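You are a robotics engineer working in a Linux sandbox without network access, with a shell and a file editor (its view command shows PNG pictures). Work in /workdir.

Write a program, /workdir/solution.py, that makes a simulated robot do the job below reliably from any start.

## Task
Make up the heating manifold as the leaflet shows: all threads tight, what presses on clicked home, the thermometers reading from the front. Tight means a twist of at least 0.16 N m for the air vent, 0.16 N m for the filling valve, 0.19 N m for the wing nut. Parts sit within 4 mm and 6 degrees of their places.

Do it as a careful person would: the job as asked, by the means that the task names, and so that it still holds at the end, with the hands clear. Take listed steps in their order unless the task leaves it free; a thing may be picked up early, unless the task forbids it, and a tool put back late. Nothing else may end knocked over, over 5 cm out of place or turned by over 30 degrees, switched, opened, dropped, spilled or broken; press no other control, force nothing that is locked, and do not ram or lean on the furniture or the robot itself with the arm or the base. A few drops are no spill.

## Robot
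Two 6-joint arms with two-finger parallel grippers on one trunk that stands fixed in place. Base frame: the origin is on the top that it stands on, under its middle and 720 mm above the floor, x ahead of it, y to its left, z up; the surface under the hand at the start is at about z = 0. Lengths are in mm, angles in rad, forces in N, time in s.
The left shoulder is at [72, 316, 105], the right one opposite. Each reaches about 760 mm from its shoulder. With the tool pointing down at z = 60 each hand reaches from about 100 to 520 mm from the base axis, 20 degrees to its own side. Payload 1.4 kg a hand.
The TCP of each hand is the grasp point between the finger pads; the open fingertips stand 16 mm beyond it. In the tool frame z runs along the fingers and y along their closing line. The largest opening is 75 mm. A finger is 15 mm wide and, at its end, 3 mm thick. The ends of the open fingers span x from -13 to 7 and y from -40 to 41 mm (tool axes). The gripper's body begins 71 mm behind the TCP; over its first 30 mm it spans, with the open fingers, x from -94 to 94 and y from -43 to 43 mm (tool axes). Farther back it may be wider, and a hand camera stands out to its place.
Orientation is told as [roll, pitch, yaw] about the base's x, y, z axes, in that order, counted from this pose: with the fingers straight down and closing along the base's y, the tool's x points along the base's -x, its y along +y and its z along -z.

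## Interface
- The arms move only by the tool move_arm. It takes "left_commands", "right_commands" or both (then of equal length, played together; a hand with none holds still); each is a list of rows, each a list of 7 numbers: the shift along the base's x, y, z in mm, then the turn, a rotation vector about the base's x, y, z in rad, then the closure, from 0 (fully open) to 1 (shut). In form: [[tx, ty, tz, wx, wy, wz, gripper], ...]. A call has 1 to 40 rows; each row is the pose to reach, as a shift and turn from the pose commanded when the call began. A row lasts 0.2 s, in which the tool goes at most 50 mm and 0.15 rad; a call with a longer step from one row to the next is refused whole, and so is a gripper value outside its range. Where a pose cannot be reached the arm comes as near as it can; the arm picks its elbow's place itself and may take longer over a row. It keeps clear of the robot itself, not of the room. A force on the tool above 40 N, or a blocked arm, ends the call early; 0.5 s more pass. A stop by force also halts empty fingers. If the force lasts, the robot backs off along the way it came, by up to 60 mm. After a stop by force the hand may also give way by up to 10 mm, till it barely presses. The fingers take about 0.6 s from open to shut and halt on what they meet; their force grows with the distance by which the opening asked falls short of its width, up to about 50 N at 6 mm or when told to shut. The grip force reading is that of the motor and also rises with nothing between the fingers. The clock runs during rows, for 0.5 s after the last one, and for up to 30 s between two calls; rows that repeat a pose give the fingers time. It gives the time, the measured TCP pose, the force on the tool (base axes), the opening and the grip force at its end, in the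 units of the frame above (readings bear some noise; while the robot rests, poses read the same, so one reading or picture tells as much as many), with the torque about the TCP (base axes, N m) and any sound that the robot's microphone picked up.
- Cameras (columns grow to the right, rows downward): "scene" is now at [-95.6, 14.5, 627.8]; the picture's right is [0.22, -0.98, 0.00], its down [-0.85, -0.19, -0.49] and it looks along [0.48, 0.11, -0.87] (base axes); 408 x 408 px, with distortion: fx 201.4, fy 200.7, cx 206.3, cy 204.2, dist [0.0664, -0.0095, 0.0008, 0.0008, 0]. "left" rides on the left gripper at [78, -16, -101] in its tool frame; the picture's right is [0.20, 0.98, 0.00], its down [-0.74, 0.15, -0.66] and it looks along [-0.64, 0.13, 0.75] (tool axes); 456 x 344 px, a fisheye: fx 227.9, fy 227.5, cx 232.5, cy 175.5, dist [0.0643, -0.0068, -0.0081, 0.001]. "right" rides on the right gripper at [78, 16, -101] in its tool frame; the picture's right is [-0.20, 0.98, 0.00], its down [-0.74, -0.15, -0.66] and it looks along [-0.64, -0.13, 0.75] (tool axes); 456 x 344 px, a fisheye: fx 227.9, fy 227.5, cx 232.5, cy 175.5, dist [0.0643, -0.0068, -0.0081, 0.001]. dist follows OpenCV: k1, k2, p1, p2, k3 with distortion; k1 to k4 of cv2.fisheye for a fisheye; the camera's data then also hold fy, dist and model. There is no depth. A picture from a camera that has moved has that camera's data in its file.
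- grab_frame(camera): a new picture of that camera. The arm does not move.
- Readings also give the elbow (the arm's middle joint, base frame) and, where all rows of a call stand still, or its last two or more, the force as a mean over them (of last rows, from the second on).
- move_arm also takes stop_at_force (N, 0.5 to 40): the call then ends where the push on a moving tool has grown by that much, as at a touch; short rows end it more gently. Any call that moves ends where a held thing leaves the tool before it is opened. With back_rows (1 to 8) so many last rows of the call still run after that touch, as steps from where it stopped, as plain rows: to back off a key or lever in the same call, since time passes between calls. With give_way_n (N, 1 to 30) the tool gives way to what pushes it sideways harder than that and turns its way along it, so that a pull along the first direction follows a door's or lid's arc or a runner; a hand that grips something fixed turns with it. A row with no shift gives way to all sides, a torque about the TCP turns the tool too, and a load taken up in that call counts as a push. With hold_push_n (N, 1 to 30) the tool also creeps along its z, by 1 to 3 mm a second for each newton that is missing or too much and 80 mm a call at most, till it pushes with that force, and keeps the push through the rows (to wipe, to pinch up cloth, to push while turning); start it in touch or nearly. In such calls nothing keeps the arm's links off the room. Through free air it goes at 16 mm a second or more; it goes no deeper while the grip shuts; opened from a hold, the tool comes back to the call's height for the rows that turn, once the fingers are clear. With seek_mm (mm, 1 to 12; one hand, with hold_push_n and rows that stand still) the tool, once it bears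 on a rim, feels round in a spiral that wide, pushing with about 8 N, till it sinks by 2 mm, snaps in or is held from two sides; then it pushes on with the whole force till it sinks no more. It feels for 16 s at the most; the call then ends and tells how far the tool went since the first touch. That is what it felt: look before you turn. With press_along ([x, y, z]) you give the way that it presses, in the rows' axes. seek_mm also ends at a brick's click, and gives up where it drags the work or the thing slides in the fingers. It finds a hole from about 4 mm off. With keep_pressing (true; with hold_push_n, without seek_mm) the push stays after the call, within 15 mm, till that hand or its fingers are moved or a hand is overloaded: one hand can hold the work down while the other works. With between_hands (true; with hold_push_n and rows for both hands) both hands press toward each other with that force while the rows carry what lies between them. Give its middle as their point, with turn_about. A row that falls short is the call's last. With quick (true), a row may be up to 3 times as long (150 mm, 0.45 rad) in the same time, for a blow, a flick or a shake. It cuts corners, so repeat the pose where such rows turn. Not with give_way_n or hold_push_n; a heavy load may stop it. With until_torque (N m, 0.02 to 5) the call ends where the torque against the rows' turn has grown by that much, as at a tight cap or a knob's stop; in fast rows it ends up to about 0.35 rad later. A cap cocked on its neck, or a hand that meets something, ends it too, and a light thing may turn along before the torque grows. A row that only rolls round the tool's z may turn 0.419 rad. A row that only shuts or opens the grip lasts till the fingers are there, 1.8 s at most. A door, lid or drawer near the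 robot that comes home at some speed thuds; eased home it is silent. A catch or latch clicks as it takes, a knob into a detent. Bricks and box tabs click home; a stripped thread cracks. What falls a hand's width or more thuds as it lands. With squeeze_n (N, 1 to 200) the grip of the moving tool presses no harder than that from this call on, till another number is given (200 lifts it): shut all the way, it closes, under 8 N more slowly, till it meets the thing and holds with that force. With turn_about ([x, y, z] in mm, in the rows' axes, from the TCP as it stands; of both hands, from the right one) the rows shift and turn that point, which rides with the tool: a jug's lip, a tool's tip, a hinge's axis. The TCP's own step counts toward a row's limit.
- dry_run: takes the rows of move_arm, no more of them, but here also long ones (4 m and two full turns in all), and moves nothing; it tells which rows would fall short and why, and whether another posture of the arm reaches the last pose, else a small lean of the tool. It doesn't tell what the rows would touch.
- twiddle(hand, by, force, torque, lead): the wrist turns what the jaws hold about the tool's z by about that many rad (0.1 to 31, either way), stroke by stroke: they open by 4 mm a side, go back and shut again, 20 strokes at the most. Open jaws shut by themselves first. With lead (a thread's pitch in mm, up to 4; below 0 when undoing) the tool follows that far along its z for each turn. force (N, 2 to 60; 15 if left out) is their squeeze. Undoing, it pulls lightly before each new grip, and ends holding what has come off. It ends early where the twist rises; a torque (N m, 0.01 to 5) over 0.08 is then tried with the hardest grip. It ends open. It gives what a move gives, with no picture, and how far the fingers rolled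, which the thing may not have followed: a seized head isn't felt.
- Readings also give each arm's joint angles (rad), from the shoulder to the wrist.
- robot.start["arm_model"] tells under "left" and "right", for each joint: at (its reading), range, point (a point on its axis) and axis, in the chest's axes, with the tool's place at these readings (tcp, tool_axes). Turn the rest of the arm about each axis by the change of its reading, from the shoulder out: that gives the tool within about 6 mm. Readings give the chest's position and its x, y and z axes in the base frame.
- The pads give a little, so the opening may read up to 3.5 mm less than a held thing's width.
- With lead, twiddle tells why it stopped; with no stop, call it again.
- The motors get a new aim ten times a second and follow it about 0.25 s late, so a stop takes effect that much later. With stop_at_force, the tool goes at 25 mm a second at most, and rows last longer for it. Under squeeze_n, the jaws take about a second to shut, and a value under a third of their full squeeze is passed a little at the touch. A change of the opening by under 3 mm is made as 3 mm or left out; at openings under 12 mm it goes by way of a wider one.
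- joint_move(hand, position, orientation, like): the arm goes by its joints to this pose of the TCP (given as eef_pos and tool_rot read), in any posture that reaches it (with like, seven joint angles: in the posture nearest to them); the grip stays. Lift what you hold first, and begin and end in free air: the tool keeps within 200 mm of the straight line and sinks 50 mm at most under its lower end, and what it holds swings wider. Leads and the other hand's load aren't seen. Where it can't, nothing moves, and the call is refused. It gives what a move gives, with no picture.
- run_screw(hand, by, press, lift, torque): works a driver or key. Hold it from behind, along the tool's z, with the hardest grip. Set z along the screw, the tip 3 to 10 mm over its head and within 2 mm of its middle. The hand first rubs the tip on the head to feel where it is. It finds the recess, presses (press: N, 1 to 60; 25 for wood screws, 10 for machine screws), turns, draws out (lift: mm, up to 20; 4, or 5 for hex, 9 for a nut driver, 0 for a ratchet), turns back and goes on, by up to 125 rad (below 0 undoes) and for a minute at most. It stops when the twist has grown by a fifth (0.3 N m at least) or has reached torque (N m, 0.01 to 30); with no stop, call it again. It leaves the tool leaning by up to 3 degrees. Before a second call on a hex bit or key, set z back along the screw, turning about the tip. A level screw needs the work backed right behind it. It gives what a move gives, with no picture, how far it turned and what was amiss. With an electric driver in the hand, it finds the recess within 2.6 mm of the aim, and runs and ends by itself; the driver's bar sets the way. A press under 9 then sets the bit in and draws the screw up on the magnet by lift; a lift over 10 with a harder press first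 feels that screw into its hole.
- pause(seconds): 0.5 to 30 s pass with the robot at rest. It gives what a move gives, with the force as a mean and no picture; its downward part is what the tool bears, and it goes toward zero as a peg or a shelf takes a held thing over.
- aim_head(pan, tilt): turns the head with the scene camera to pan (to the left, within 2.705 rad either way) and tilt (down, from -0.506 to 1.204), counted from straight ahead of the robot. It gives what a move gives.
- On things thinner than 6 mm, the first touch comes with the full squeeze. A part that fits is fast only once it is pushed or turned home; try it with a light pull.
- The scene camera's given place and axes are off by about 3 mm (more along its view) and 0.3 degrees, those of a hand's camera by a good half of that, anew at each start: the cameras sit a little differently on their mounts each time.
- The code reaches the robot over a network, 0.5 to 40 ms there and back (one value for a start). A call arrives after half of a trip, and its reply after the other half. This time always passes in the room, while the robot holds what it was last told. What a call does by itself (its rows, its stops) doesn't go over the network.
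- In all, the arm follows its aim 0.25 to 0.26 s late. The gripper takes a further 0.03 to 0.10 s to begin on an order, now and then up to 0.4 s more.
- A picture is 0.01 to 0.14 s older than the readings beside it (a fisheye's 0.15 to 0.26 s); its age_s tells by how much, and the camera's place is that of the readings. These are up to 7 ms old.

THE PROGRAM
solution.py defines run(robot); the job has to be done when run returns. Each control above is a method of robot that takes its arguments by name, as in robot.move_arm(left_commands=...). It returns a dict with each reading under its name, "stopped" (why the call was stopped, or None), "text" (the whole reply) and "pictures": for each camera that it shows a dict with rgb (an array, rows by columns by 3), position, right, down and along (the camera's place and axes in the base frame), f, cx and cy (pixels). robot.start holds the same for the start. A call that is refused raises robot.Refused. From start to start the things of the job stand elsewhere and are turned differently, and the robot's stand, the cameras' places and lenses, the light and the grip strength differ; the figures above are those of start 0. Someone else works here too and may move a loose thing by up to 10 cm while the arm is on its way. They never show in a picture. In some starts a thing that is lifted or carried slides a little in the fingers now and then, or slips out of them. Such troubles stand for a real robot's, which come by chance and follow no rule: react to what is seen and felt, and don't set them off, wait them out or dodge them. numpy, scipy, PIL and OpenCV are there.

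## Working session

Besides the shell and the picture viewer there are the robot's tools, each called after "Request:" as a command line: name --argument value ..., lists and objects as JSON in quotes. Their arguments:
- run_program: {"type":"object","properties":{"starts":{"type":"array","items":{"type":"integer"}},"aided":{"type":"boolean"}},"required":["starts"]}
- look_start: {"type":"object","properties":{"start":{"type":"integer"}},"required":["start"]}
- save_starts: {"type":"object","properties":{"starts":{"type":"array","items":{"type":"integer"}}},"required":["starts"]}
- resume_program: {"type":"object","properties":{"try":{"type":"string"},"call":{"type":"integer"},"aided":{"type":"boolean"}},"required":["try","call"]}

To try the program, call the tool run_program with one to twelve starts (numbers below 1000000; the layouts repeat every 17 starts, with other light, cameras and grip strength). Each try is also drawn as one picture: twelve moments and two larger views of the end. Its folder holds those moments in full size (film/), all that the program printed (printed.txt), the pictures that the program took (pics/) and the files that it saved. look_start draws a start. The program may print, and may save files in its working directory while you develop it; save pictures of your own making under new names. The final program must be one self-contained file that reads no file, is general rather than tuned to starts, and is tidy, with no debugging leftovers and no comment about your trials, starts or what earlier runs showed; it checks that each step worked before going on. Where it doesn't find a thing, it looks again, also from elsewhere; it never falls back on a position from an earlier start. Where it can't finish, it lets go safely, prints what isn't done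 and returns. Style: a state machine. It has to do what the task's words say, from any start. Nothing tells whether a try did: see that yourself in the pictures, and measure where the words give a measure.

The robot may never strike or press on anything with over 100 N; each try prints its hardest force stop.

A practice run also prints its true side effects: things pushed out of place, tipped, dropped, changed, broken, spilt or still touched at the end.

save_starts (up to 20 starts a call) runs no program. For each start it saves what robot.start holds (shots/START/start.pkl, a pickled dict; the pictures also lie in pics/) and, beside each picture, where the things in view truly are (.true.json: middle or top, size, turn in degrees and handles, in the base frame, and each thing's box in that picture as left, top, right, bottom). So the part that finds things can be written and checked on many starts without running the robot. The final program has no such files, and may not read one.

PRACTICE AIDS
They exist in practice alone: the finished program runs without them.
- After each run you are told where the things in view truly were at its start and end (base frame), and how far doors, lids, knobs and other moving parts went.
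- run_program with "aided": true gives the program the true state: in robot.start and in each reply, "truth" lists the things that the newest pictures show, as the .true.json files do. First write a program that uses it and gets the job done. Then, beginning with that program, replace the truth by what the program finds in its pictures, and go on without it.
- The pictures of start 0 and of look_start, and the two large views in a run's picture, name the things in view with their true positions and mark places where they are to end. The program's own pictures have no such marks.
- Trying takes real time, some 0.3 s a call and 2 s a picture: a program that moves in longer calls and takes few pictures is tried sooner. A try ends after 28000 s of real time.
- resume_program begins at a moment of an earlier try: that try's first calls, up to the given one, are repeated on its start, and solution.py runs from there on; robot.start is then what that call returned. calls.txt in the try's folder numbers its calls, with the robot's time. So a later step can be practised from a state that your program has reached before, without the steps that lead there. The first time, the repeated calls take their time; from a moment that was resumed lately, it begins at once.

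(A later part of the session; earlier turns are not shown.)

```bash
cd /workdir && cat src/a_geom.py src/b_shape.py src/c_parts.py
```

```text
"""Assembles a four-circuit heating manifold with two arms.

The job is a state machine (class Job) that walks through the steps of the leaflet. Every step is
look -> plan -> pick -> fit -> check. Parts are found and measured by fitting their solid models to the
pictures; moves are planned on an exact model of the arms and corrected with the hand cameras.
Lengths are in mm, angles in rad. A pose is a 4 x 4 matrix.
"""
import functools
import itertools
import math
from math import cos, pi, sin

import cv2
import numpy as np

# ---------------------------------------------------------------------------------------------- poses

EX, EY, EZ = np.eye(3)


def unit(v):
    v = np.asarray(v, float)
    return v / (np.linalg.norm(v, axis=-1, keepdims=True) + 1e-12)


def length(v):
    return float(np.linalg.norm(v))


def wrap(a, period=2 * pi):
    return (a + period / 2) % period - period / 2


def rotation(w):
    return cv2.Rodrigues(np.asarray(w, float).reshape(3, 1))[0]


def rotation_vector(R):
    s = np.array([R[2, 1] - R[1, 2], R[0, 2] - R[2, 0], R[1, 0] - R[0, 1]]) / 2
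    angle = math.atan2(length(s), (R[0, 0] + R[1, 1] + R[2, 2] - 1) / 2)
    if angle > 3.1:
        return cv2.Rodrigues(np.ascontiguousarray(R[:3, :3]))[0].ravel()
    return unit(s) * angle


def pose(p=(0, 0, 0), R=None):
    T = np.eye(4)
    T[:3, 3] = p
    if R is not None:
        T[:3, :3] = R
    return T


def shift(x=0.0, y=0.0, z=0.0):
    return pose((x, y, z))


def spin(axis, angle):
    return pose(R=rotation(np.asarray(axis, float) * angle))


def inverse(T):
    R = np.swapaxes(T[..., :3, :3], -1, -2)
    out = np.zeros_like(T)
    out[..., :3, :3] = R
    out[..., :3, 3] = -(R @ T[..., :3, 3:])[..., 0]
    out[..., 3, 3] = 1
    return out


def apply(T, points):
    return np.asarray(points, float) @ np.swapaxes(T[..., :3, :3], -1, -2) + (
        T[:3, 3] if T.ndim == 2 else T[..., None, :3, 3])


def nudged(T, step):
    """T shifted by step[:3] and turned about its own origin by step[3:], both in the outer axes."""
    return pose(T[:3, 3] + step[:3], rotation(step[3:]) @ T[:3, :3])


def difference(A, B):
    """The step that nudges B into A."""
    return np.r_[A[:3, 3] - B[:3, 3], rotation_vector(A[:3, :3] @ B[:3, :3].T)]


def heading(v):
    return math.atan2(v[1], v[0])


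def angle_between(a, b):
    return math.atan2(length(np.cross(a, b)), float(np.dot(a, b)))


def ramp(x, low, high):
    return np.clip((x - low) / (high - low), 0, 1)




def spread_out(points, count, apart=0.0):
    """At most count of the points, each as far as can be from those before it, and at least apart."""
    chosen, gap = [0], np.full(len(points), np.inf)
    while len(chosen) < count:
        gap = np.minimum(gap, np.linalg.norm(points - points[chosen[-1]], axis=1))
        if gap.max() <= apart:
            break
        chosen.append(int(np.argmax(gap)))
    return points[chosen]
# --------------------------------------------------------------------------------------- solid models

WOOD, RED, BLUE, BRASS, WHITE, DARK, STEEL, GREY, HAND, HOLE, ANY = range(11)
SIDES = 24


class Solid:
    """A convex piece of one colour, spanned by two rings of corners."""

    def __init__(self, low, high, colour, edges=True):
        self.low, self.high = np.array(low, float), np.array(high, float)
        self.colour, self.edges = colour, edges and colour != ANY

    def moved(self, T):
        return Solid(apply(T, self.low), apply(T, self.high), self.colour, self.edges)

    def planes(self):
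        low, high = self.low, self.high
        low2, high2 = np.roll(low, -1, 0), np.roll(high, -1, 0)
        normal = unit(np.vstack([np.cross(high2 - low, high - low2),
                                 np.cross(low, low2).sum(0), np.cross(high, high2).sum(0)]))
        on = np.vstack([(low + low2 + high + high2) / 4, low.mean(0), high.mean(0)])
        normal *= np.sign((normal * (on - on.mean(0))).sum(1))[:, None]
        return normal, (normal * on).sum(1)


def box(x0, x1, y0, y1, z0, z1, colour, edges=True):
    ring = [(x0, y0), (x1, y0), (x1, y1), (x0, y1)]
    return Solid([(x, y, z0) for x, y in ring], [(x, y, z1) for x, y in ring], colour, edges=edges)


def barrel(r, z0, z1, colour, top=None, x=0.0, y=0.0, sides=SIDES, edges=True):
    a = 2 * pi * np.arange(sides) / sides
    grow = 1.005 if sides > 8 else 1.0
    rings = [np.c_[x + k * grow * np.cos(a), y + k * grow * np.sin(a), np.full(sides, z)]
             for k, z in ((r, z0), (r if top is None else top, z1))]
    return Solid(*rings, colour, edges)


def prism(corners, axis, start, end, colour):
    """The polygon with these corners, drawn out along one of the three axes."""
    return Solid(*[np.insert(np.array(corners, float), axis, at, 1) for at in (start, end)], colour)


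def chamfered(a, b, c):
    return np.array([(a, b - c), (a - c, b), (c - a, b), (-a, b - c), (-a, c - b), (c - a, -b), (a - c, -b), (a, c - b)])


def moved(solids, T):
    return [s.moved(T) for s in solids]


class Shape:
    """A set of solids, prepared for ray casting, distance queries and edge fitting."""

    def __init__(self, solids, spacing=2.0):
        self.solids, self.spacing = solids, spacing
        self.colour = np.array([s.colour for s in solids], int)
        self.normal = np.zeros((len(solids), SIDES + 2, 3))
        self.offset = np.full((len(solids), SIDES + 2), 1e6)
        self.centre, self.radius = np.zeros((len(solids), 3)), np.zeros(len(solids))
        for i, s in enumerate(solids):
            normal, offset = s.planes()
            self.normal[i, :len(normal)], self.offset[i, :len(normal)] = normal, offset
            corners = np.vstack([s.low, s.high])
            self.centre[i] = corners.mean(0)
            self.radius[i] = np.linalg.norm(corners - self.centre[i], axis=1).max()
        self.corners = np.vstack([np.vstack([s.low, s.high]) for s in solids])
        self.low, self.high = self.corners.min(0), self.corners.max(0)
        self._edges = None

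    def edges(self):
        """Points along all edges: place, direction, the two faces' normals and the solid's number."""
        if self._edges is None:
            out = []
            for i, s in enumerate(self.solids):
                if not s.edges:
                    continue
                n, face = len(s.low), self.normal[i]
                k = np.arange(n)
                a = np.vstack([s.low, s.high, s.low])
                b = np.vstack([np.roll(s.low, -1, 0), np.roll(s.high, -1, 0), s.high])
                second = np.r_[np.full(n, n), np.full(n, n + 1), (k - 1) % n]
                count = np.maximum(1, np.round(np.linalg.norm(b - a, axis=1) / self.spacing)).astype(int)
                e = np.repeat(np.arange(3 * n), count)
                t = (np.arange(len(e)) - np.repeat(np.cumsum(count) - count, count) + 0.5) / count[e]
                out.append((a[e] + t[:, None] * (b - a)[e], unit(b - a)[e], face[e % n], face[second[e]],
                            np.full(len(e), i)))
            self._edges = [np.concatenate(column) for column in zip(*out)]
        return self._edges

    def skin(self, count, numbers=None):
        """Points spread evenly over the surface (of these solids), with their normals, colours and the area of each."""
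        faces = []
        for number in range(len(self.solids)) if numbers is None else numbers:
            s, normal = self.solids[number], self.normal[number]
            k, low, high = np.arange(len(s.low)), s.low, s.high
            low2, high2 = np.roll(low, -1, 0), np.roll(high, -1, 0)
            triangles = ((low, low2, high), (high, high2, low2),
                         (low, low2, 0 * low + low.mean(0)), (high, high2, 0 * high + high.mean(0)))
            faces.append((np.concatenate([np.stack(t, 1) for t in triangles]),
                          normal[np.r_[k, k, 0 * k + len(k), 0 * k + len(k) + 1]], np.full(4 * len(k), s.colour)))
        corner, normal, colour = (np.concatenate(column) for column in zip(*faces))
        area = np.linalg.norm(np.cross(corner[:, 1] - corner[:, 0], corner[:, 2] - corner[:, 0]), axis=1) / 2
        face = np.searchsorted(np.cumsum(area), (np.arange(count) + 0.5) / count * area.sum())
        point = np.einsum('nk,nkj->nj', np.random.default_rng(0).dirichlet(np.ones(3), count), corner[face])
        outer = self.distance(point + 0.03 * normal[face]) > 0.015
        return point[outer], normal[face[outer]], colour[face[outer]], area.sum() / count

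    def cast(self, origin, rays):
        """Distance to, and number of, the first solid that each unit ray meets (inf and -1 for none)."""
        to = self.centre - origin
        ray, solid = np.nonzero((to * to).sum(1) - np.maximum(rays @ to.T, 0) ** 2 < self.radius ** 2)
        depth, hit = np.full(len(rays), np.inf), np.full(len(rays), -1)
        if len(ray):
            rate = np.einsum('pfk,pk->pf', self.normal[solid], rays[ray]) + 1e-12
            t = (self.offset - self.normal @ origin)[solid] / rate
            enter, leave = np.where(rate < 0, t, -np.inf).max(1), np.where(rate > 0, t, np.inf).min(1)
            order = np.nonzero((enter < leave) & (enter > 0))[0]
            order = order[np.argsort(-enter[order])]
            depth[ray[order]], hit[ray[order]] = enter[order], solid[order]
        return depth, hit

    def distance(self, points, reach=30.0):
        """Signed distance of each point from the shape, near enough, and at most reach."""
        out = np.full(len(points), reach)
        near = np.nonzero(np.all((points > self.low - reach) & (points < self.high + reach), 1))[0]
        if len(near):
            p = points[near]
            square = (p * p).sum(1)[:, None] - 2 * p @ self.centre.T + (self.centre ** 2).sum(1)
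            point, solid = np.nonzero(square < (self.radius + reach) ** 2)
            d = (np.einsum('pfk,pk->pf', self.normal[solid], p[point]) - self.offset[solid]).max(1)
            np.minimum.at(out, near[point], d)
        return out




# ------------------------------------------------------------------------------ the parts and the hand
# A part's frame has its origin in the middle of its underside and z up, as it sits in the finished manifold.
# The manifold's frame lies on the table between the two bars, with x away from the robot.

PLATE_TOP, RAIL_TOP, STUD_TOP = 6.0, 23.0, 83.0
BAR_X, STUD_Y, END_Y, UNIT_X = 55.0, 120.0, 160.0, 114.3
CIRCUITS = (75.0, 25.0, -25.0, -75.0)
BAR_BOTTOM, BAR_TOP, BLOCK_TOP = 3.0, 39.0, 42.0
CLAMP_UNDER, CLAMP_TOP = 13.0, 17.0


def plate_solids():
    top = PLATE_TOP
    solids = [box(-90, 145, -150, 150, 0, top, GREY), box(30, 80, -100, 100, top, top + 0.1, RED),
              box(-80, -30, -100, 100, top, top + 0.1, BLUE)]
    for y in (-STUD_Y, STUD_Y):
        solids += [box(-84, 84, y - 10, y + 10, top, RAIL_TOP, DARK), barrel(4, RAIL_TOP, STUD_TOP, STEEL, y=y)]
        solids += [box(x - 3.5, x + 3.5, y - 10, y + 10, RAIL_TOP, 39.8, DARK) for x in (-78.4, -31.7, 31.7, 78.4)]
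    for s in (-1, 1):
        solids += [box(UNIT_X + 22.8 * s, UNIT_X + 25.5 * s, -58.5, 58.5, top, 12.3, DARK),
                   box(UNIT_X - 22.8, UNIT_X + 22.8, 55.8 * s, 58.5 * s, top, 12.3, DARK)]
    return solids


def bar_solids(colour, spigot):
    solids = [prism(chamfered(18, 18, 5) + (0, 21), 1, -133, 133, STEEL)]
    for s in (-1, 1):
        solids += [prism(chamfered(21, 21, 4.8) + (0, 21), 1, 133 * s, 181.7 * s, colour),
                   barrel(5.1, BLOCK_TOP, 51.7, BRASS, y=END_Y * s)]
    for y in CIRCUITS:
        solids += [barrel(spigot, BAR_TOP, 47.3, BRASS, y=y)]
        solids += moved([barrel(12.3, 18, 26, BRASS, sides=6), barrel(10.2, 26, 37.4, BRASS)],
                        shift(0, y, 21) @ spin(EY, -pi / 2))
    return solids + moved([barrel(14, 181.7, 200, BRASS, sides=6)], shift(z=21) @ spin(EX, -pi / 2))


def unit_solids():
    wall, top = (np.insert(chamfered(22 - e, 55 - e, 2), 2, z, 1) for e, z in ((0, 31.6), (1.1, 32.7)))
    return [prism(wall[:, :2], 2, 0, 31.6, WHITE), Solid(wall, top, WHITE), box(-8, 8, -40, 40, 32.7, 33, DARK)]


def clamp_solids():
    return [box(-78, 78, -10, 10, CLAMP_TOP - 0.4, CLAMP_TOP, DARK), barrel(5, CLAMP_TOP, CLAMP_TOP + 0.05, HOLE),
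            box(-77.9, 77.9, -9.9, 9.9, CLAMP_UNDER, CLAMP_TOP - 0.4, ANY)] + [
            box(x - 1, x + 1, -9.9, 9.9, 0, CLAMP_UNDER, ANY) for x in (-76.9, 76.9)]


def nut_solids():
    wing = np.array([(7, 1.3), (15.9, 4.7), (21.9, 14), (21.4, 20), (19.5, 22), (14.2, 21.6), (7, 10.2)])
    return [barrel(8.5, 0, 10.6, STEEL)] + [prism(wing * (s, 1), 0, -0.5, 0.5, STEEL) for s in (-1, 1)]


def turned(colour, *profile):
    """A round body whose outline runs through these pairs of radius and height."""
    return [barrel(r0, z0, z1, colour, top=r1) for (r0, z0), (r1, z1) in zip(profile, profile[1:])]


def thermometer_solids(colour):
    return ([barrel(10, 0, 10.8, ANY)] + turned(colour, (20, 10.8), (20, 24.4), (18.5, 25.9))
            + [barrel(17.3, 25.9, 26.1, WHITE)])


METER = turned(RED, (13.9, 0), (13.9, 16.4), (12, 18.3)) + [barrel(7.8, 18.3, 54, ANY), barrel(8.4, 54, 56.2, RED)]
ACTUATOR = ([barrel(17.8, 0, 9.7, GREY)] + turned(WHITE, (17.2, 9.7), (20, 12.4), (20, 42.8), (16.7, 46.1))
            + [barrel(10.5, 46.1, 49, BLUE)])
VALVE = [barrel(13.7, 0, 21.4, BRASS, sides=6), barrel(14.9, 23.6, 42.2, BLUE)]
VENT = ([barrel(13, 0, 12.4, BRASS, sides=6)] + turned(BRASS, (13.3, 12.4), (16.5, 15.6), (16.5, 47.1), (14.8, 48.8))
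        + [barrel(4.7, 48.8, 57, DARK)])
LEAFLET = Shape(moved([box(0, 303, -211, 211, -3, 0, WHITE)], spin(EY, -pi / 3)), 6)


def grasp(point, azimuth, tilt, depth):
    """The tool pose that has this point of a part between the pads, depth behind the fingertips."""
    return shift(*point) @ spin(EZ, azimuth) @ pose(R=TOOL_DOWN) @ spin(EY, tilt) @ shift(depth / 4 - 2, 0, depth - FINGERTIP)


class Kind:
    """One sort of part: its shape, how it can lie, where it can be held, and how it is joined.

    keys are points with a telling colour, patches its red and blue pieces. holds are (point, azimuth of the closing line, width, depth); the azimuth
    is None where the part is round. turns is the number of ways round that it may sit, entry how deep it goes onto
    its place, and lean the tilt of its axis when it lies on its side.
    """

    def __init__(self, name, count, solids, keys, holds, joint, turns, entry, lean=None):
        self.name, self.count, self.keys, self.joint, self.entry = name, count, keys, joint, entry
        self.shape, self.weight = Shape(solids, 1.5 if lean else 2.5), 5.0 if 'bar' in name else 0.5
        self.size = self.shape.high - self.shape.low
        self.middle = np.array([0, 0, self.size[2] / 2])
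        self.skin = self.shape.skin(260)
        self.patches = [self.shape.skin(80, list(run)) for colour, run in
                        itertools.groupby(range(len(solids)), lambda k: solids[k].colour) if colour in (RED, BLUE)]
        self.round = holds[0][1] is None
        self.turns = np.array([spin(EZ, 2 * pi * k / turns) for k in range(turns)])
        self.alike = self.round and turns > 1
        self.rests = [np.eye(4)]
        if lean:
            lying = spin(EY, lean) @ shift(z=-self.middle[2])
            self.rests.append(shift(z=-apply(lying, self.shape.corners)[:, 2].min()) @ lying)
        self.hull = spread_out(np.vstack([self.shape.corners[::3], self.skin[0]]), 150, 7)
        self._list_grasps(holds)

    def _list_grasps(self, holds):
        """Tool poses in the part's frame. Those that differ only by a turn of a round part share a family.

        A loose grasp takes a lying part from any side; it is only good for moving it about on the bench.
        """
        rows, steps, around = [], 18 if len(self.rests) > 1 else 8, np.arange(24) * pi / 12
        for (point, azimuth, width, depth), k in itertools.product(holds, range(-steps, steps + 1)):
            family = len(rows)
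            for a in around if azimuth is None else (azimuth, azimuth + pi):
                G = grasp(point, a, k * pi / 24, depth)
                if self.round or self.shape.distance(apply(G, hand_balls('right', width + 5)[:, :3])).min() > 0:
                    rows.append((G, width, family if self.alike else len(rows), False))
        for rest, a, k in itertools.product(self.rests[1:], around, range(-7, 8)):
            hull, height = apply(rest, self.hull), apply(rest, self.middle)[2]
            width = 2 * np.abs(hull @ (-sin(a), cos(a), 0)).max()
            if width < OPEN - 10:
                rows.append((inverse(rest) @ grasp((0, 0, height), a, k * pi / 24, 6), width, len(rows), True))
        self.grasps, self.widths, family, self.loose = (np.array(column) for column in zip(*rows))
        self.family = np.unique(family, return_inverse=True)[1]

    def levelled(self, T):
        """The same pose, but for a turn about the part's own axis that can't be seen."""
        if abs(T[2, 2]) > 0.7 or not (self.round or T[2, 0] > 0):
            return T
        return T @ spin(EZ, math.atan2(-T[2, 1], -T[2, 0]) if self.round else pi)


SIDE = {'right': 1, 'left': -1}
OPEN = 75.0
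FINGERTIP = 15.0
FINGER = ((14.2, -3.2, 7.1, -0.3, 2.7), (7.5, -11.8, 6.7, 0.0, 4.0), (-11.1, -28.6, 6.7, 0.9, 6.3),
          (-44.2, -56.1, 7.2, 2.4, 17.8), (-68.0, -85.0, 10.0, 3.0, 23.0))
TOOL_DOWN = np.diag([-1.0, 1.0, -1.0])
CAMERA = np.array([86.0, 17.0, -110.0])


def finger_rings(opening, s):
    """Cross-sections of a finger; FINGER lists height, back, front, inner face and thickness of each."""
    return np.array([[(back, s * (opening / 2 + inner + t * thick), z), (front, s * (opening / 2 + inner + u * thick), z)][k]
                     for z, back, front, inner, thick in FINGER
                     for k, t, u in ((0, 0, 0), (1, 0, 0), (1, 0, 1), (0, 0.8, 0))]).reshape(-1, 4, 3)


@functools.lru_cache(None)
def hand_shape(opening):
    solids = [box(-94, 16, -46, 46, -95, -68, HAND, edges=False), barrel(30, -170, -95, HAND, x=-44, edges=False)]
    for s in (-1, 1):
        rings = finger_rings(opening, s)
        solids += [Solid(rings[k], rings[k + 1], HAND, edges=k < 3) for k in range(len(rings) - 1)]
    return Shape(solids)


@functools.lru_cache(None)
def hand_balls(hand, opening):
    """Balls (x, y, z, radius in the tool's frame) that stand for the hand in tests of clearance."""
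    balls = []
    for s in (-1, 1):
        rings = finger_rings(opening, s)
        for level in (0, 1, 1.4, 1.8, 2.2, 2.6, 3, 3.5, 4):
            k = min(int(level), 3)
            a, b, c, d = rings[k] + (level - k) * (rings[k + 1] - rings[k])
            across = np.linspace(0, 1, 2 if level < 1 else 3 if level < 2 else 4)[:, None]
            balls += [(*p, 0) for p in np.vstack([a + across * (b - a), d + across * (c - d)])]
    balls += [(x, y, -81, 12) for x in (-82, -42, -2) for y in (-32, 0, 32)]
    balls += [(-44, 0, z, 32) for z in (-115, -150)]
    lens = CAMERA * (1, SIDE[hand], 1)
    balls += [(*lens, 19)] + [(*(lens + t * ((-14, 0, -125) - lens)), 9) for t in (0.35, 0.65)]
    return np.array(balls)


def bar_kind(name, colour, spigot):
    return Kind(name, 1, bar_solids(colour, spigot), [((0, y, 21), colour) for y in (-157, 157)],
                [((0, 0, 21), pi / 2, 36, 8)], 'lay', 1, 19)


def thermometer_kind(name, colour):
    return Kind(name, 1, thermometer_solids(colour), [((0, 0, 26), WHITE)], [((0, 0, 19), None, 40, 8)], 'press', 1, 10)


KINDS = {kind.name: kind for kind in (
    bar_kind('red bar', RED, 7.5), bar_kind('blue bar', BLUE, 11.7),
    Kind('control unit', 1, unit_solids(), [((0, 0, 33), DARK)], [((0, 0, 22), pi / 2, 44, 10)], 'press', 2, 7),
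    Kind('clamp', 2, clamp_solids(), [((0, 0, 17), DARK)], [((0, 0, 15), 0, 20, 8)], 'lay', 2, 24),
    Kind('actuator', 4, ACTUATOR, [((0, 0, 27), WHITE)], [((0, 0, 28), None, 40, 9)], 'press', 24, 9, 1.58),
    thermometer_kind('red thermometer', RED), thermometer_kind('blue thermometer', BLUE),
    Kind('air vent', 1, VENT, [((0, 0, 30), BRASS)], [((0, 0, 31), None, 33, 9)], 'screw', 24, 10, 1.58),
    Kind('filling valve', 1, VALVE, [((0, 0, 33), BLUE)], [((0, 0, 32), None, 30, 8)], 'screw', 24, 10, pi / 2),
    Kind('flow meter', 4, METER, [((0, 0, 9), RED)], [((0, 0, 11), None, 28, 7)], 'press', 24, 9, 1.71),
    Kind('wing nut', 2, nut_solids(), [((0, 0, 5), STEEL)], [((0, 0, 16), 0, 44, 6), ((0, 0, 7), pi / 2, 17, 5)],
         'screw', 24, 20, pi / 2))}
```

```bash
cd /workdir && cat src/d_vision.py src/e_kin.py src/f_arm.py
```

```text
# --------------------------------------------------------------------------------------------- vision


class Picture:
    """One camera picture with its lens model and, per pixel, how well it suits each colour."""

    def __init__(self, data):
        self.rgb = np.ascontiguousarray(data['rgb'], np.float32)
        self.fisheye = data.get('model') == 'fisheye'
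        self.focal = np.array([data['f'], data.get('fy', data['f'])])
        self.middle = np.array([data['cx'], data['cy']])
        self.dist = np.r_[np.asarray(data.get('dist', []), float), np.zeros(5)]
        u, _, vt = np.linalg.svd(np.array([data['right'], data['down'], data['along']], float).T)
        self.pose = pose(data['position'], u @ vt)
        self.size = np.array(self.rgb.shape[1::-1])
        self.hand, self.arm, self.q, self.opening = [], None, None, None
        self.suits = self._colours()

    def update(self):
        """For a hand's camera: takes its true pose, and that of the hand before it, from what is known of the arm."""
        self.pose = self.arm.tool(self.q) @ self.arm.mount
        self.hand = [(hand_shape(round(self.opening)), inverse(self.arm.mount))]

    def _colours(self):
        r, g, b = np.log(cv2.GaussianBlur(self.rgb, (0, 0), 0.6) + 8).transpose(2, 0, 1)
        u, v, light = r - g, b - g, (r + g + b) / 3
        wood = (u > 0.07) & (u < 0.32) & (v < -0.06) & (v > -0.36) & (light > 4.4) & (r < 5.55)
        usual = np.median(np.c_[u[wood], v[wood], light[wood]], 0) if wood.sum() > 1500 else (0.17, -0.17, 5.0)
        clipped, yellow = ramp(r, 5.53, 5.56), ramp(v / usual[1], 0.2, 0.5)
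        u, v, level = u - usual[0] + 0.17, v - usual[1] - 0.17, usual[2]
        red = ramp(u + 0.35 * np.minimum(v, 0), 0.25, 0.45)
        blue = ramp(v - u, 0.35, 0.6)
        brass = ramp(-v, 0.33, 0.52) * (1 - red)
        plain = np.clip(1 - red - blue - brass, 0, 1)
        warm, dim = np.maximum(ramp(u - v, 0.14, 0.27), clipped * yellow), ramp(level - light, 0.35, 0.7)
        neutral = plain * (1 - warm)
        suits = np.zeros(self.rgb.shape[:2] + (ANY + 1,), np.float32)
        for colour, value in ((WOOD, plain * warm), (RED, red), (BLUE, blue), (BRASS, brass), (STEEL, neutral),
                              (GREY, neutral), (WHITE, neutral * (1 - 0.6 * dim)), (HAND, plain * dim), (HOLE, 0.7),
                              (DARK, neutral * ramp(level - light, 0.1, 0.45))):
            suits[..., colour] = value
        return suits

    def pixels(self, p):
        """Pixels of points given in the camera's axes."""
        d, x, y, z = self.dist, p[..., 0], p[..., 1], p[..., 2]
        if self.fisheye:
            r = np.hypot(x, y) + 1e-9
            a = np.minimum(np.arctan2(r, z), 1.5)
            s = a * a
            k = a * (1 + s * (d[0] + s * (d[1] + s * (d[2] + s * d[3])))) / r
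            x, y = x * k, y * k
        else:
            z = np.maximum(z, 0.45 * np.hypot(x, y))
            x, y = x / z, y / z
            s = x * x + y * y
            k = 1 + s * (d[0] + s * (d[1] + s * d[4]))
            x, y = (x * k + 2 * d[2] * x * y + d[3] * (s + 2 * x * x), y * k + d[2] * (s + 2 * y * y) + 2 * d[3] * x * y)
        return np.stack([x, y], -1) * self.focal + self.middle

    def rays(self, uv):
        """Unit rays, in the camera's axes, through the given pixels."""
        goal = (np.asarray(uv, float) - self.middle) / self.focal
        guess = goal.copy()
        for _ in range(6):
            if self.fisheye:
                a = np.linalg.norm(guess, axis=-1, keepdims=True) + 1e-9
                ray = np.concatenate([guess * np.sin(a) / a, np.cos(a)], -1)
            else:
                ray = unit(np.concatenate([guess, np.ones_like(guess[..., :1])], -1))
            guess += 0.87 * (goal - (self.pixels(ray) - self.middle) / self.focal)
        return ray

    def inside(self, uv, rim=3):
        ok = np.all((uv > rim) & (uv < self.size - 1 - rim), -1)
        return ok & (np.linalg.norm(uv - self.size / 2, axis=-1) < 246 - rim) if self.fisheye else ok

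    def suit(self, uv, colour):
        x, y = (np.clip(np.rint(uv[..., k]).astype(int), 0, self.size[k] - 1) for k in (0, 1))
        return self.suits[y, x, colour]

    def colour_at(self, uv):
        grid = np.ascontiguousarray(uv, np.float32)
        return cv2.remap(self.rgb, grid[..., 0], grid[..., 1], cv2.INTER_LINEAR, borderMode=cv2.BORDER_REPLICATE)


def first_hit(bodies, rays):
    """Depth and colour of what each ray from the camera meets first; bodies are (shape, pose in the camera)."""
    depth, colour = np.full(len(rays), np.inf), np.full(len(rays), -1)
    for shape, T in bodies:
        d, solid = shape.cast(inverse(T)[:3, 3], rays @ T[:3, :3])
        nearer = d < depth
        depth[nearer], colour[nearer] = d[nearer], shape.colour[solid[nearer]]
    return depth, colour


def outline(picture, shape, T, others, ground):
    """The edge points of a shape at T (camera axes) that should show, with the colours inside and outside."""
    point, along, face_a, face_b, solid = shape.edges()
    sight = point - inverse(T)[:3, 3]
    a, b = (face_a * sight).sum(1), (face_b * sight).sum(1)
    index = np.nonzero(a * b < 0)[0]
    p = apply(T, point[index])
    uv = picture.pixels(p)
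    tangent = picture.pixels(p + 0.2 * along[index] @ T[:3, :3].T) - uv
    normal = unit(tangent[:, ::-1] * (1, -1))
    outward = unit(np.cross(p, along[index] @ T[:3, :3].T))
    outward *= np.sign((outward * ((face_a + face_b)[index] @ T[:3, :3].T)).sum(1))[:, None]
    normal *= np.sign((normal * (picture.pixels(p + 0.2 * outward) - uv)).sum(1))[:, None]
    reach = np.linalg.norm(p, axis=1)
    density = np.linalg.norm(tangent, axis=1) / 0.2 * shape.spacing
    keep = picture.inside(uv) & (density > 0.25)
    index, p, normal, outward, reach, density = (v[keep] for v in (index, p, normal, outward, reach, density))
    bodies, step = [(shape, T)] + others, outward * (reach / picture.focal[0])[:, None]
    depth, colour = first_hit(bodies, unit(np.concatenate([p - 0.3 * step, p + 0.6 * step, p - 2.2 * step, p + 2.2 * step])))
    depth, colour = depth.reshape(4, -1), colour.reshape(4, -1)
    own = shape.colour[solid[index]]
    colour[colour < 0] = ground
    keep = ((colour[0] == own) & (depth[0] > reach - 6) & (depth[1] > reach - 4) & (colour[1] != own)
            & (colour[2] == own) & (colour[3] == colour[1]) & (colour[1] != HAND))
    return index[keep], normal[keep], own[keep], colour[1][keep], np.minimum(density[keep] / 3, 1)


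def find_edges(picture, uv, normal, inner, outer, span):
    """Along each normal, the offset (pixels) and quality of the colour step that suits the two colours best."""
    offsets = np.arange(-span - 2, span + 2.1, 0.5)
    line = uv[:, None] + offsets[None, :, None] * normal[:, None]
    side = (normal[:, ::-1] * (1, -1))[:, None]
    rgb = (picture.colour_at(line - side) + picture.colour_at(line) + picture.colour_at(line + side)) / 3
    slope = np.linalg.norm(rgb[:, 4:] - rgb[:, :-4], axis=2) + np.linalg.norm(rgb[:, 3:-1] - rgb[:, 1:-3], axis=2)
    left, mid, right = slope[:, 1:-3], slope[:, 2:-2], slope[:, 3:-1]
    a, b = picture.suit(line, inner[:, None]), picture.suit(line, outer[:, None])
    evidence = np.clip(np.maximum(a[:, :-8] - a[:, 8:], b[:, 8:] - b[:, :-8]), 0, 1)
    evidence = (0.15 + evidence) * (0.3 + 0.7 * a[:, :-8]) / 1.15
    quality = (mid >= left) * (mid > right) * evidence * mid / (mid + 40)
    centres = offsets[4:-4]
    best = np.argmax(quality * np.exp(-0.5 * (centres / (0.7 * span)) ** 2), 1)
    rows = np.arange(len(uv))
    left, mid, right = left[rows, best], mid[rows, best], right[rows, best]
    fine = 0.25 * (right - left) / np.maximum(2 * mid - left - right, 1e-6)
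    return centres[best] + np.clip(fine, -0.25, 0.25) + 0.15, quality[rows, best]


class Fit:
    """A fitted pose, its covariance, and the share of the model's edges that were found on it."""

    def __init__(self, T, cov, support, count):
        self.pose, self.cov, self.support, self.count = T, cov, support, count


def fit_edges(picture, shape, T, prior, others=(), ground=WOOD, spans=(10, 6, 4, 2.5, 2), anchor=None, riders=()):
    """Fits the pose T (camera axes) of a shape to the picture's edges.

    prior is the information matrix of the step from anchor to the result. others stand still in the camera's
    axes and riders move with the shape; both only hide edges or lie behind them.
    """
    anchor = T if anchor is None else anchor
    fit = Fit(T, np.linalg.inv(prior), 0.0, 0)
    for span in spans:
        around = list(others) + [(s, T @ P) for s, P in riders]
        index, normal, inner, outer, density = outline(picture, shape, T, around, ground)
        if len(index) < 6:
            return Fit(T, fit.cov, 0.0, 0)
        point = shape.edges()[0][index]
        uv = picture.pixels(apply(T, point))
        offset, quality = find_edges(picture, uv, normal, inner, outer, span)
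        found = uv + normal * offset[:, None]
        for scale in (0.6 * span, 0.4 * span, 0.25 * span, 0.25 * span):
            p = apply(T, point)
            uv = picture.pixels(p)
            miss = ((found - uv) * normal).sum(1)
            rate = np.stack([((picture.pixels(p + 0.1 * e) - uv) * normal).sum(1) / 0.1 for e in np.eye(3)], 1)
            J = np.c_[rate, np.cross(p - T[:3, 3], rate)]
            weight = density * quality / (1 + (miss / scale) ** 2) ** 2 / max(0.5, 0.3 * span) ** 2
            cov = np.linalg.inv(J.T @ (J * weight[:, None]) + prior)
            T = nudged(T, cov @ (J.T @ (weight * miss) - prior @ difference(T, anchor)))
        good = (np.abs(miss) < 1.0) & (quality > 0.08)
        fit = Fit(T, cov, float(density @ good / density.sum()), float(density @ good))
        fit.edges = index, normal, found, quality * density, inner, outer
    return fit


def information(spread, R=np.eye(3)):
    """Information matrix of a pose whose six spreads are given in the axes R."""
    B = np.kron(np.eye(2), R)
    return B @ np.diag(1 / np.asarray(spread, float) ** 2) @ B.T




# ----------------------------------------------------------------------------------------- kinematics

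LOWEST = np.array([-2.583, -1.535, 0.30, -1.535, 0.035, -2.059])
HIGHEST = np.array([3.019, 2.059, 3.054, 1.535, 3.106, 2.059])
UPPER_ARM, FOREARM, CRANK = 264.0, math.hypot(245, 60), math.atan2(60, 245)
WRIST, TOOL, TOOL_OFFSET, CHEST = 74.0, 166.2, 44.0, 105.1


def arm_base(hand):
    return np.array([60.0, -300.0 * SIDE[hand], CHEST])


def forward(hand, q, links=False):
    """Tool poses for joint angles (..., 6); with links, also shoulder, elbow and the two wrist centres."""
    side, q = SIDE[hand], np.moveaxis(np.asarray(q, float), -1, 0)[..., None]
    radial = np.cos(q[0]) * EX + np.sin(side * q[0]) * EY
    across = np.cos(q[0]) * EY - np.sin(side * q[0]) * EX

    def leaning(angle):
        return np.sin(angle) * radial + np.cos(angle) * EZ

    pitch, swing, roll = q[1] + q[2] + q[3], side * (pi / 2 - q[4]), side * q[5]
    shoulder = arm_base(hand) + 20 * radial
    elbow = shoulder + UPPER_ARM * leaning(q[1])
    knuckle = elbow + FOREARM * leaning(q[1] + q[2] - CRANK)
    wrist = knuckle + WRIST * leaning(pitch)
    z, x = np.cos(swing) * leaning(pitch) + np.sin(swing) * across, leaning(pitch + pi / 2)
    x = np.cos(roll) * x + np.sin(roll) * np.cross(z, x)
    T = np.zeros(z.shape[:-1] + (4, 4))
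    T[..., :3, :] = np.stack([x, np.cross(z, x), z, wrist + TOOL * z + TOOL_OFFSET * x], -1)
    T[..., 3, 3] = 1
    return (T, np.stack([shoulder, elbow, knuckle, wrist], -2)) if links else T


def backward(hand, T):
    """Joint angles for tool poses (..., 4, 4); a pose out of reach gives an elbow angle beyond its range."""
    side, x, z = SIDE[hand], T[..., :3, 0], T[..., :3, 2]
    w = T[..., :3, 3] - TOOL * z - TOOL_OFFSET * x - arm_base(hand)
    turn = np.arctan2(w[..., 1], w[..., 0])
    c, s = np.cos(turn), np.sin(turn)
    swing = np.arcsin(np.clip(c * z[..., 1] - s * z[..., 0], -1, 1))
    pitch = np.arctan2(c * z[..., 0] + s * z[..., 1], z[..., 2]) % (2 * pi)
    u, v = np.hypot(w[..., 0], w[..., 1]) - 20 - WRIST * np.sin(pitch), w[..., 2] - WRIST * np.cos(pitch)
    bend = np.arccos(np.clip((u * u + v * v - UPPER_ARM ** 2 - FOREARM ** 2) / (2 * UPPER_ARM * FOREARM), -1, 1))
    lift = np.arctan2(u, v) - np.arctan2(FOREARM * np.sin(bend), UPPER_ARM + FOREARM * np.cos(bend))
    x0 = np.stack([np.cos(pitch) * c, np.cos(pitch) * s, -np.sin(pitch)], -1)
    roll = np.arctan2((x * np.cross(z, x0)).sum(-1), (x * x0).sum(-1))
    return np.stack([side * turn, lift, bend + CRANK, pitch - lift - bend - CRANK, pi / 2 - side * swing, side * roll], -1)


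def leeway(q):
    """How far the nearest joint is from the end of its range."""
    return np.minimum(q - LOWEST, HIGHEST - q).min(-1)


def jacobian(hand, q):
    """Shift of the TCP and turn of the tool for a unit step of each joint."""
    T = forward(hand, q + np.vstack([np.zeros(6), np.eye(6) * 1e-5]))
    return np.array([difference(step, T[0]) for step in T[1:]]).T / 1e-5


# ---------------------------------------------------------------------------------------------- an arm

STIFFNESS = np.array([80e3, 80e3, 80e3, 10e3, 10e3, 10e3])
FRICTION = np.array([0.004, 0.023, 0.019, 0.021, 0.019, 0.015])
SCATTER = np.array([0.0013, 0.008, 0.008, 0.003, 0.0022, 0.0025])
PLAY = np.array([0.0025, 0.0015, 0.001, 0.001, 0.001, 0.0015])
USUAL_ERROR = np.r_[np.zeros(6), 0, 0, -4, 0, -0.018, 0, 0.005, 0.008, 0.008]
ERROR_SPREAD = np.r_[0.012, 0.015, 0.02, 0.05, 0.035, 0.05, 10, 10, 4, 0.01, 0.008, 0.012, 0.004, 0.008, 0.006]


class Trouble(Exception):
    """A step didn't go as planned; the state machine decides how to go on."""


def reported_pose(reply, hand):
    roll, pitch, yaw = reply[hand + '_tool_rot']
    return pose(reply[hand + '_eef_pos'], rotation(yaw * EZ) @ rotation(pitch * EY) @ rotation(roll * EX) @ TOOL_DOWN)


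def roll_pitch_yaw(T):
    R = T[:3, :3] @ TOOL_DOWN
    return [math.atan2(R[2, 1], R[2, 2]), -math.asin(R[2, 0]), math.atan2(R[1, 0], R[0, 0])]


class Arm:
    """One arm: its readings, the error of those readings, and moves that allow for the joints' friction.

    Joint angles are as the motors read them; tool poses are true ones. error holds the joints' offsets, the shift
    and turn of the trunk, and the sag of three joints.
    """

    def __init__(self, robot, hand):
        self.robot, self.hand = robot, hand
        self.error, self.sense, self.lags = USUAL_ERROR.copy(), np.zeros(6), np.array([-FRICTION, FRICTION])
        self.mount = self.told_mount = inverse(reported_pose(robot.start, hand)) @ Picture(robot.start['pictures'][hand]).pose
        self.q = self.aim = backward(hand, reported_pose(robot.start, hand))
        self.opening, self.adrift = OPEN, True
        self.load, self.held = None, None
        self.note(robot.start)

    def note(self, reply, aims=()):
        """Takes in the readings after a call that led through these aims."""
        q = backward(self.hand, reported_pose(reply, self.hand))
        bearing = self.bearing(q)
        for aim in aims:
            step = np.clip(self.q, aim - bearing - self.lags[1], aim - bearing - self.lags[0]) - self.q
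            self.sense, self.q = np.clip(self.sense + step / PLAY, -1, 1), self.q + step
        if not len(aims):
            self.sense = np.clip(self.sense + (q - self.q) / PLAY, -1, 1)
        self.q, self.reply = q, reply
        self.width, self.force = reply[self.hand + '_width'], np.array(reply[self.hand + '_force'])

    @staticmethod
    def deviation(q, error):
        fore, pitch = np.sin(q[..., 1] + q[..., 2] - CRANK), np.sin(q[..., 1:4].sum(-1))
        sag = np.zeros_like(q)
        sag[..., 1:4] = error[12:] * np.stack([np.sin(q[..., 1]) + 0.6 * fore, fore + 0.33 * pitch, pitch], -1)
        return error[:6] + sag

    def slackened(self):
        """The joint angles less the play that the last movement has left."""
        return self.q - PLAY * self.sense

    def tool(self, q=None, error=None, links=False):
        q, error = self.slackened() if q is None else q, self.error if error is None else error
        T, centres = forward(self.hand, q + self.deviation(q, error), True)
        trunk = self.trunk(error)
        return (trunk @ T, apply(trunk, centres)) if links else trunk @ T

    @staticmethod
    def trunk(error):
        return nudged(shift(z=CHEST), error[6:12]) @ shift(z=-CHEST)

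    def joints(self, T):
        q = backward(self.hand, inverse(self.trunk(self.error)) @ T)
        return q - self.deviation(q, self.error)

    def near_joints(self, T):
        """Joint angles that put the TCP at T, with the tool leaning outward where the wrist can't bend far enough."""
        T = np.array(T)
        for _ in range(5):
            q = self.joints(T)
            excess = np.clip(np.maximum(q[..., 3] - HIGHEST[3] + 0.07, 0.2 * (LOWEST[2] + 0.07 - q[..., 2])), 0, 0.3)
            turn = SIDE[self.hand] * q[..., 0]
            axis = np.cross(np.stack([np.sin(turn), -np.cos(turn), 0 * turn], -1)[..., None, :], -np.eye(3))
            lean = 0.6 * excess[..., None, None]
            T[..., :3, :3] = (np.eye(3) + np.sin(lean) * axis + (1 - np.cos(lean)) * axis @ axis) @ T[..., :3, :3]
        return self.joints(T)

    def rows(self, aims, opening, step=44.0):
        """Rows for move_arm that lead from the present aim through these aims, and the aim of each row."""
        dense = [self.aim]
        for goal in aims:
            for count in itertools.count(1):
                piece = np.linspace(dense[-1], goal, count + 1)
                T = forward(self.hand, piece)
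                if (np.linalg.norm(np.diff(T[:, :3, 3], axis=0), axis=1).max() < step
                        and np.linalg.norm(np.diff(T[:, :3, :3], axis=0), axis=(1, 2)).max() < step / 230):
                    break
            dense += list(piece[1:])
        T = forward(self.hand, np.array(dense))
        steps = np.array([difference(A, T[0]) for A in T])
        for before, step in zip(steps, steps[1:]):
            if length(step[3:] - before[3:]) > pi:
                step[3:] -= 2 * pi * unit(step[3:])
        return [[*map(float, step), 1 - opening / OPEN] for step in steps[1:]], dense[1:]

    def send(self, aims, opening=None, rest=0, step=44.0, **options):
        """Leads the motors' aim through the given joint angles, then lets rest rows pass."""
        self.opening = self.opening if opening is None else float(np.clip(opening, 0, OPEN))
        aims = [np.clip(q, LOWEST + 0.004, HIGHEST - 0.004) for q in aims]
        aims += aims[-1:] * rest
        sounds = ''
        while aims:
            rows, aims = self.rows(aims, self.opening, step)
            count = next((k for k, row in enumerate(rows) if k == 40 or length(row[3:6]) > 2.9), len(rows))
            self.note(self.robot.move_arm(**{self.hand + '_commands': rows[:count]}, **options), aims[:count])
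            sounds += self.reply['text']
            if self.reply['stopped'] or 'short' in self.reply['text']:
                self.aim, self.adrift = self.q, True
                raise Trouble(f"the {self.hand} arm was stopped ({self.reply['stopped'] or 'it fell short'})")
            self.aim, aims = aims[count - 1], aims[count:]
        return sounds

    def would_pass(self, path):
        """Whether the robot's own guard lets the arm follow this path."""
        rows = self.rows(path, self.opening, 70.0)[0]
        rows = rows[::-1][::math.ceil(len(rows) / 40)][::-1]
        try:
            return 'short' not in self.robot.dry_run(**{self.hand + '_commands': rows})['text']
        except self.robot.Refused:
            return False

    def anchor(self):
        """In free air: makes the motors' aim a known one again."""
        if self.adrift:
            aim = np.clip(self.q + self.bearing(self.q), LOWEST + 0.02, HIGHEST - 0.02)
            T = forward(self.hand, aim)
            self.note(self.robot.joint_move(hand=self.hand, position=T[:3, 3].tolist(), orientation=roll_pitch_yaw(T)))
            self.aim, self.adrift = aim, False

    def lead(self, q, force, point, torque=(0, 0, 0)):
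        """How far the aim must run ahead of q for the tool to exert a force at this point of its own, and a torque."""
        lever = forward(self.hand, q)[:3, :3] @ point
        return jacobian(self.hand, q).T @ np.r_[force, np.cross(lever, force) + torque] / STIFFNESS

    def bearing(self, q):
        """The lead that carries the load."""
        if self.load is None:
            return np.zeros(6)
        return self.lead(q, self.load.kind.weight * EZ, apply(self.held, self.load.kind.middle))

    def aim_for(self, q, way):
        """The aim that brings the joints to q when they move this way (-1, 0 or 1 each)."""
        return q + self.bearing(q) + self.lags.mean(0) + way * (self.lags[1] - self.lags[0]) / 2

    def learn(self, goal, way, rate):
        """After a move through free air: takes what it fell short by into the joints' lags."""
        short = np.clip(goal - self.q, -0.015, 0.015)
        self.lags += rate * short * np.array([way < 0, way > 0])
        self.lags += 0.03 * (np.array([-FRICTION, FRICTION]) - self.lags)

    def follow(self, path, opening=None, rest=3, step=44.0, exact=False, free=True, **options):
        """Moves along a path of joint angles, each joint's aim running ahead by its lag.

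        exact takes up the lag before each leg. free says that nothing is touched, so that the lags can be learned.
        """
        aims, last, way = [], self.q, np.zeros(6)
        for q in path:
            way = np.where(np.abs(q - last) > 0.002, np.sign(q - last), 0)
            aims += [self.aim_for(last, 0.8 * way)] * exact + [self.aim_for(q, way)]
            way, last = way * (np.abs(q - last) > 0.015), q
        sounds = self.send(aims, opening, rest, step, **options)
        if free and rest > 1:
            self.learn(last, way, 0.4)
        return sounds

    def jog(self, steps, free=True):
        """A small move of some joints, while the others stay at rest in the middle of their friction."""
        start, way = self.q, np.sign(steps)
        count = int(np.abs(steps).max() / 0.012) + 2
        aims = [self.aim_for(start + t * steps, way * min(1.0, 0.75 + t)) for t in np.linspace(0, 1, count)]
        sounds = self.send(aims, rest=3)
        if free:
            self.learn(start + steps, way, 0.5)
        return sounds

    def correction(self, goal, point, slack):
        """Joint steps that bring the tool to goal, and the miss that remains if only the shoulder moves.

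        point is the tool's point that matters most, slack what may be missed there (3 shifts, 3 turns). The shoulder
        is always free, as it makes the last way down; other joints move only where that is worth their scatter.
        """
        lowered, offset = self.slackened(), shift(*point)
        for _ in range(2):
            lowered[1] += (goal @ offset - self.tool(lowered) @ offset)[2, 3] / jacobian(self.hand, lowered)[2, 1]
        T = self.tool(lowered)
        J = jacobian(self.hand, lowered)
        J[:3] += np.cross(J[3:].T, T[:3, :3] @ point).T
        miss = difference(goal @ offset, T @ offset)
        A, b, best = J / slack[:, None], miss / slack, (np.inf, None)
        for mask in itertools.product((0, 1), (1,), (0, 1), (0, 1), (0, 1), (0, 1)):
            steps = np.linalg.lstsq(A * mask, b, rcond=None)[0] * mask
            noise = (np.delete(A, 2, 0) * SCATTER * mask)[:, [0, 2, 3, 4, 5]]
            cost = length(b - A @ steps) ** 2 + (noise ** 2).sum() + 0.15 * sum(mask)
            best = min(best, (cost, steps), key=lambda pair: pair[0])
        return best[1] + np.eye(6)[1] * (lowered - self.slackened())[1], miss

    def steer(self, goal, point, slack, tries=6):
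        """Trims the posture until lowering the shoulder alone leads to goal. Gives the miss that remains."""
        for _ in range(tries):
            steps, miss = self.correction(goal, point, slack)
            steps[1] = 0
            if not steps.any() or length(miss / slack) < 1:
                return miss
            self.jog(steps + PLAY * (np.sign(steps) - self.sense) * (steps != 0))
        return self.correction(goal, point, slack)[1]

    def lower(self, height, point, free=True, within=1.2):
        """Lowers a point of the tool to this height with the shoulder alone; gives how far above it stays."""
        for attempt in range(4):
            above = apply(self.tool(), point)[2] - height
            if above < within or attempt == (3 if free else 2):
                break
            self.jog(np.eye(6)[1] * above / -jacobian(self.hand, self.q)[2, 1], free)
        return above

    def grip(self, opening, **options):
        return self.send([self.aim_for(self.q, 0)], opening, rest=3, **options)

    def look(self):
        """A picture from the hand's camera, with the camera's true pose and the hand's own shape."""
        picture = Picture(self.robot.grab_frame(camera=self.hand)['pictures'][self.hand])
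        self.q = backward(self.hand, picture.pose @ inverse(self.told_mount))
        picture.arm, picture.q, picture.opening = self, self.slackened(), self.width
        picture.update()
        return picture

    def find_mount(self, pictures):
        """Measures where the camera really sits on the hand, from how it sees the fingers."""
        steps = []
        for picture in pictures:
            shape, T = picture.hand[0]
            fit = fit_edges(picture, shape, T, information([2.5] * 3 + [0.003] * 3), ground=ANY, spans=(12, 8, 5, 3, 2))
            if fit.support > 0.7:
                steps.append(difference(inverse(fit.pose), self.mount))
        if steps:
            self.mount = nudged(self.mount, np.median(steps, 0))


class Calibration:
    """Fits the errors of both arms' readings to what their cameras have seen.

    sightings are (picture, Fit) of the plate. landmarks are parts at rest, each with the height of its middle and a
    list of (picture, ray); the rays must meet at that height. The arms share all errors but the joints' offsets.
    """

    def __init__(self, arms):
        self.arms, self.sightings, self.landmarks = arms, [], []
        self.usual, self.spread = (np.r_[v[:6], v] for v in (USUAL_ERROR, ERROR_SPREAD))
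        self.errors = self.usual.copy()

    def share(self, arm, errors):
        first = 6 * self.arms.index(arm)
        return np.r_[errors[first:first + 6], errors[12:]]

    def solve(self, plate):
        steps = self.spread * 1e-3
        for _ in range(3):
            @functools.lru_cache(None)
            def cameras(view):
                return np.array([view.arm.tool(view.q, self.share(view.arm, self.errors + step))
                                 for step in (0, *np.diag(steps))]) @ view.arm.mount

            terms = []
            for view, fit in self.sightings:
                seen = inverse(cameras(view)) @ plate
                J = np.array([difference(T, seen[0]) for T in seen[1:]]).T / steps
                spread = 4 * fit.cov + J[:, :12] @ J[:, :12].T * 0.0015 ** 2 + np.diag([0.2] * 3 + [6e-6] * 3)
                terms.append((J, difference(fit.pose, seen[0]), np.linalg.inv(spread)))
            for height, views in self.landmarks:
                T = np.array([cameras(view) for view, _ in views])
                rays = np.einsum('neij,nj->nei', T[..., :3, :3], np.array([ray for _, ray in views]))
                p = (T[..., :3, 3] + rays * (height - T[..., 2:3, 3]) / rays[..., 2:])[..., :2]
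                for spot in p - p.mean(0):
                    terms.append(((spot[1:] - spot[0]).T / steps, -spot[0], np.eye(2) / 1.3 ** 2))
            matrix = np.diag(1 / self.spread ** 2)
            vector = matrix @ (self.usual - self.errors)
            for J, miss, weight in terms:
                weight = weight / max(1.0, math.sqrt(miss @ weight @ miss / len(miss)) / 2)
                matrix, vector = matrix + J.T @ weight @ J, vector + J.T @ weight @ miss
            self.errors = self.errors + np.linalg.solve(matrix, vector)
        for arm in self.arms:
            arm.error = self.share(arm, self.errors)
```

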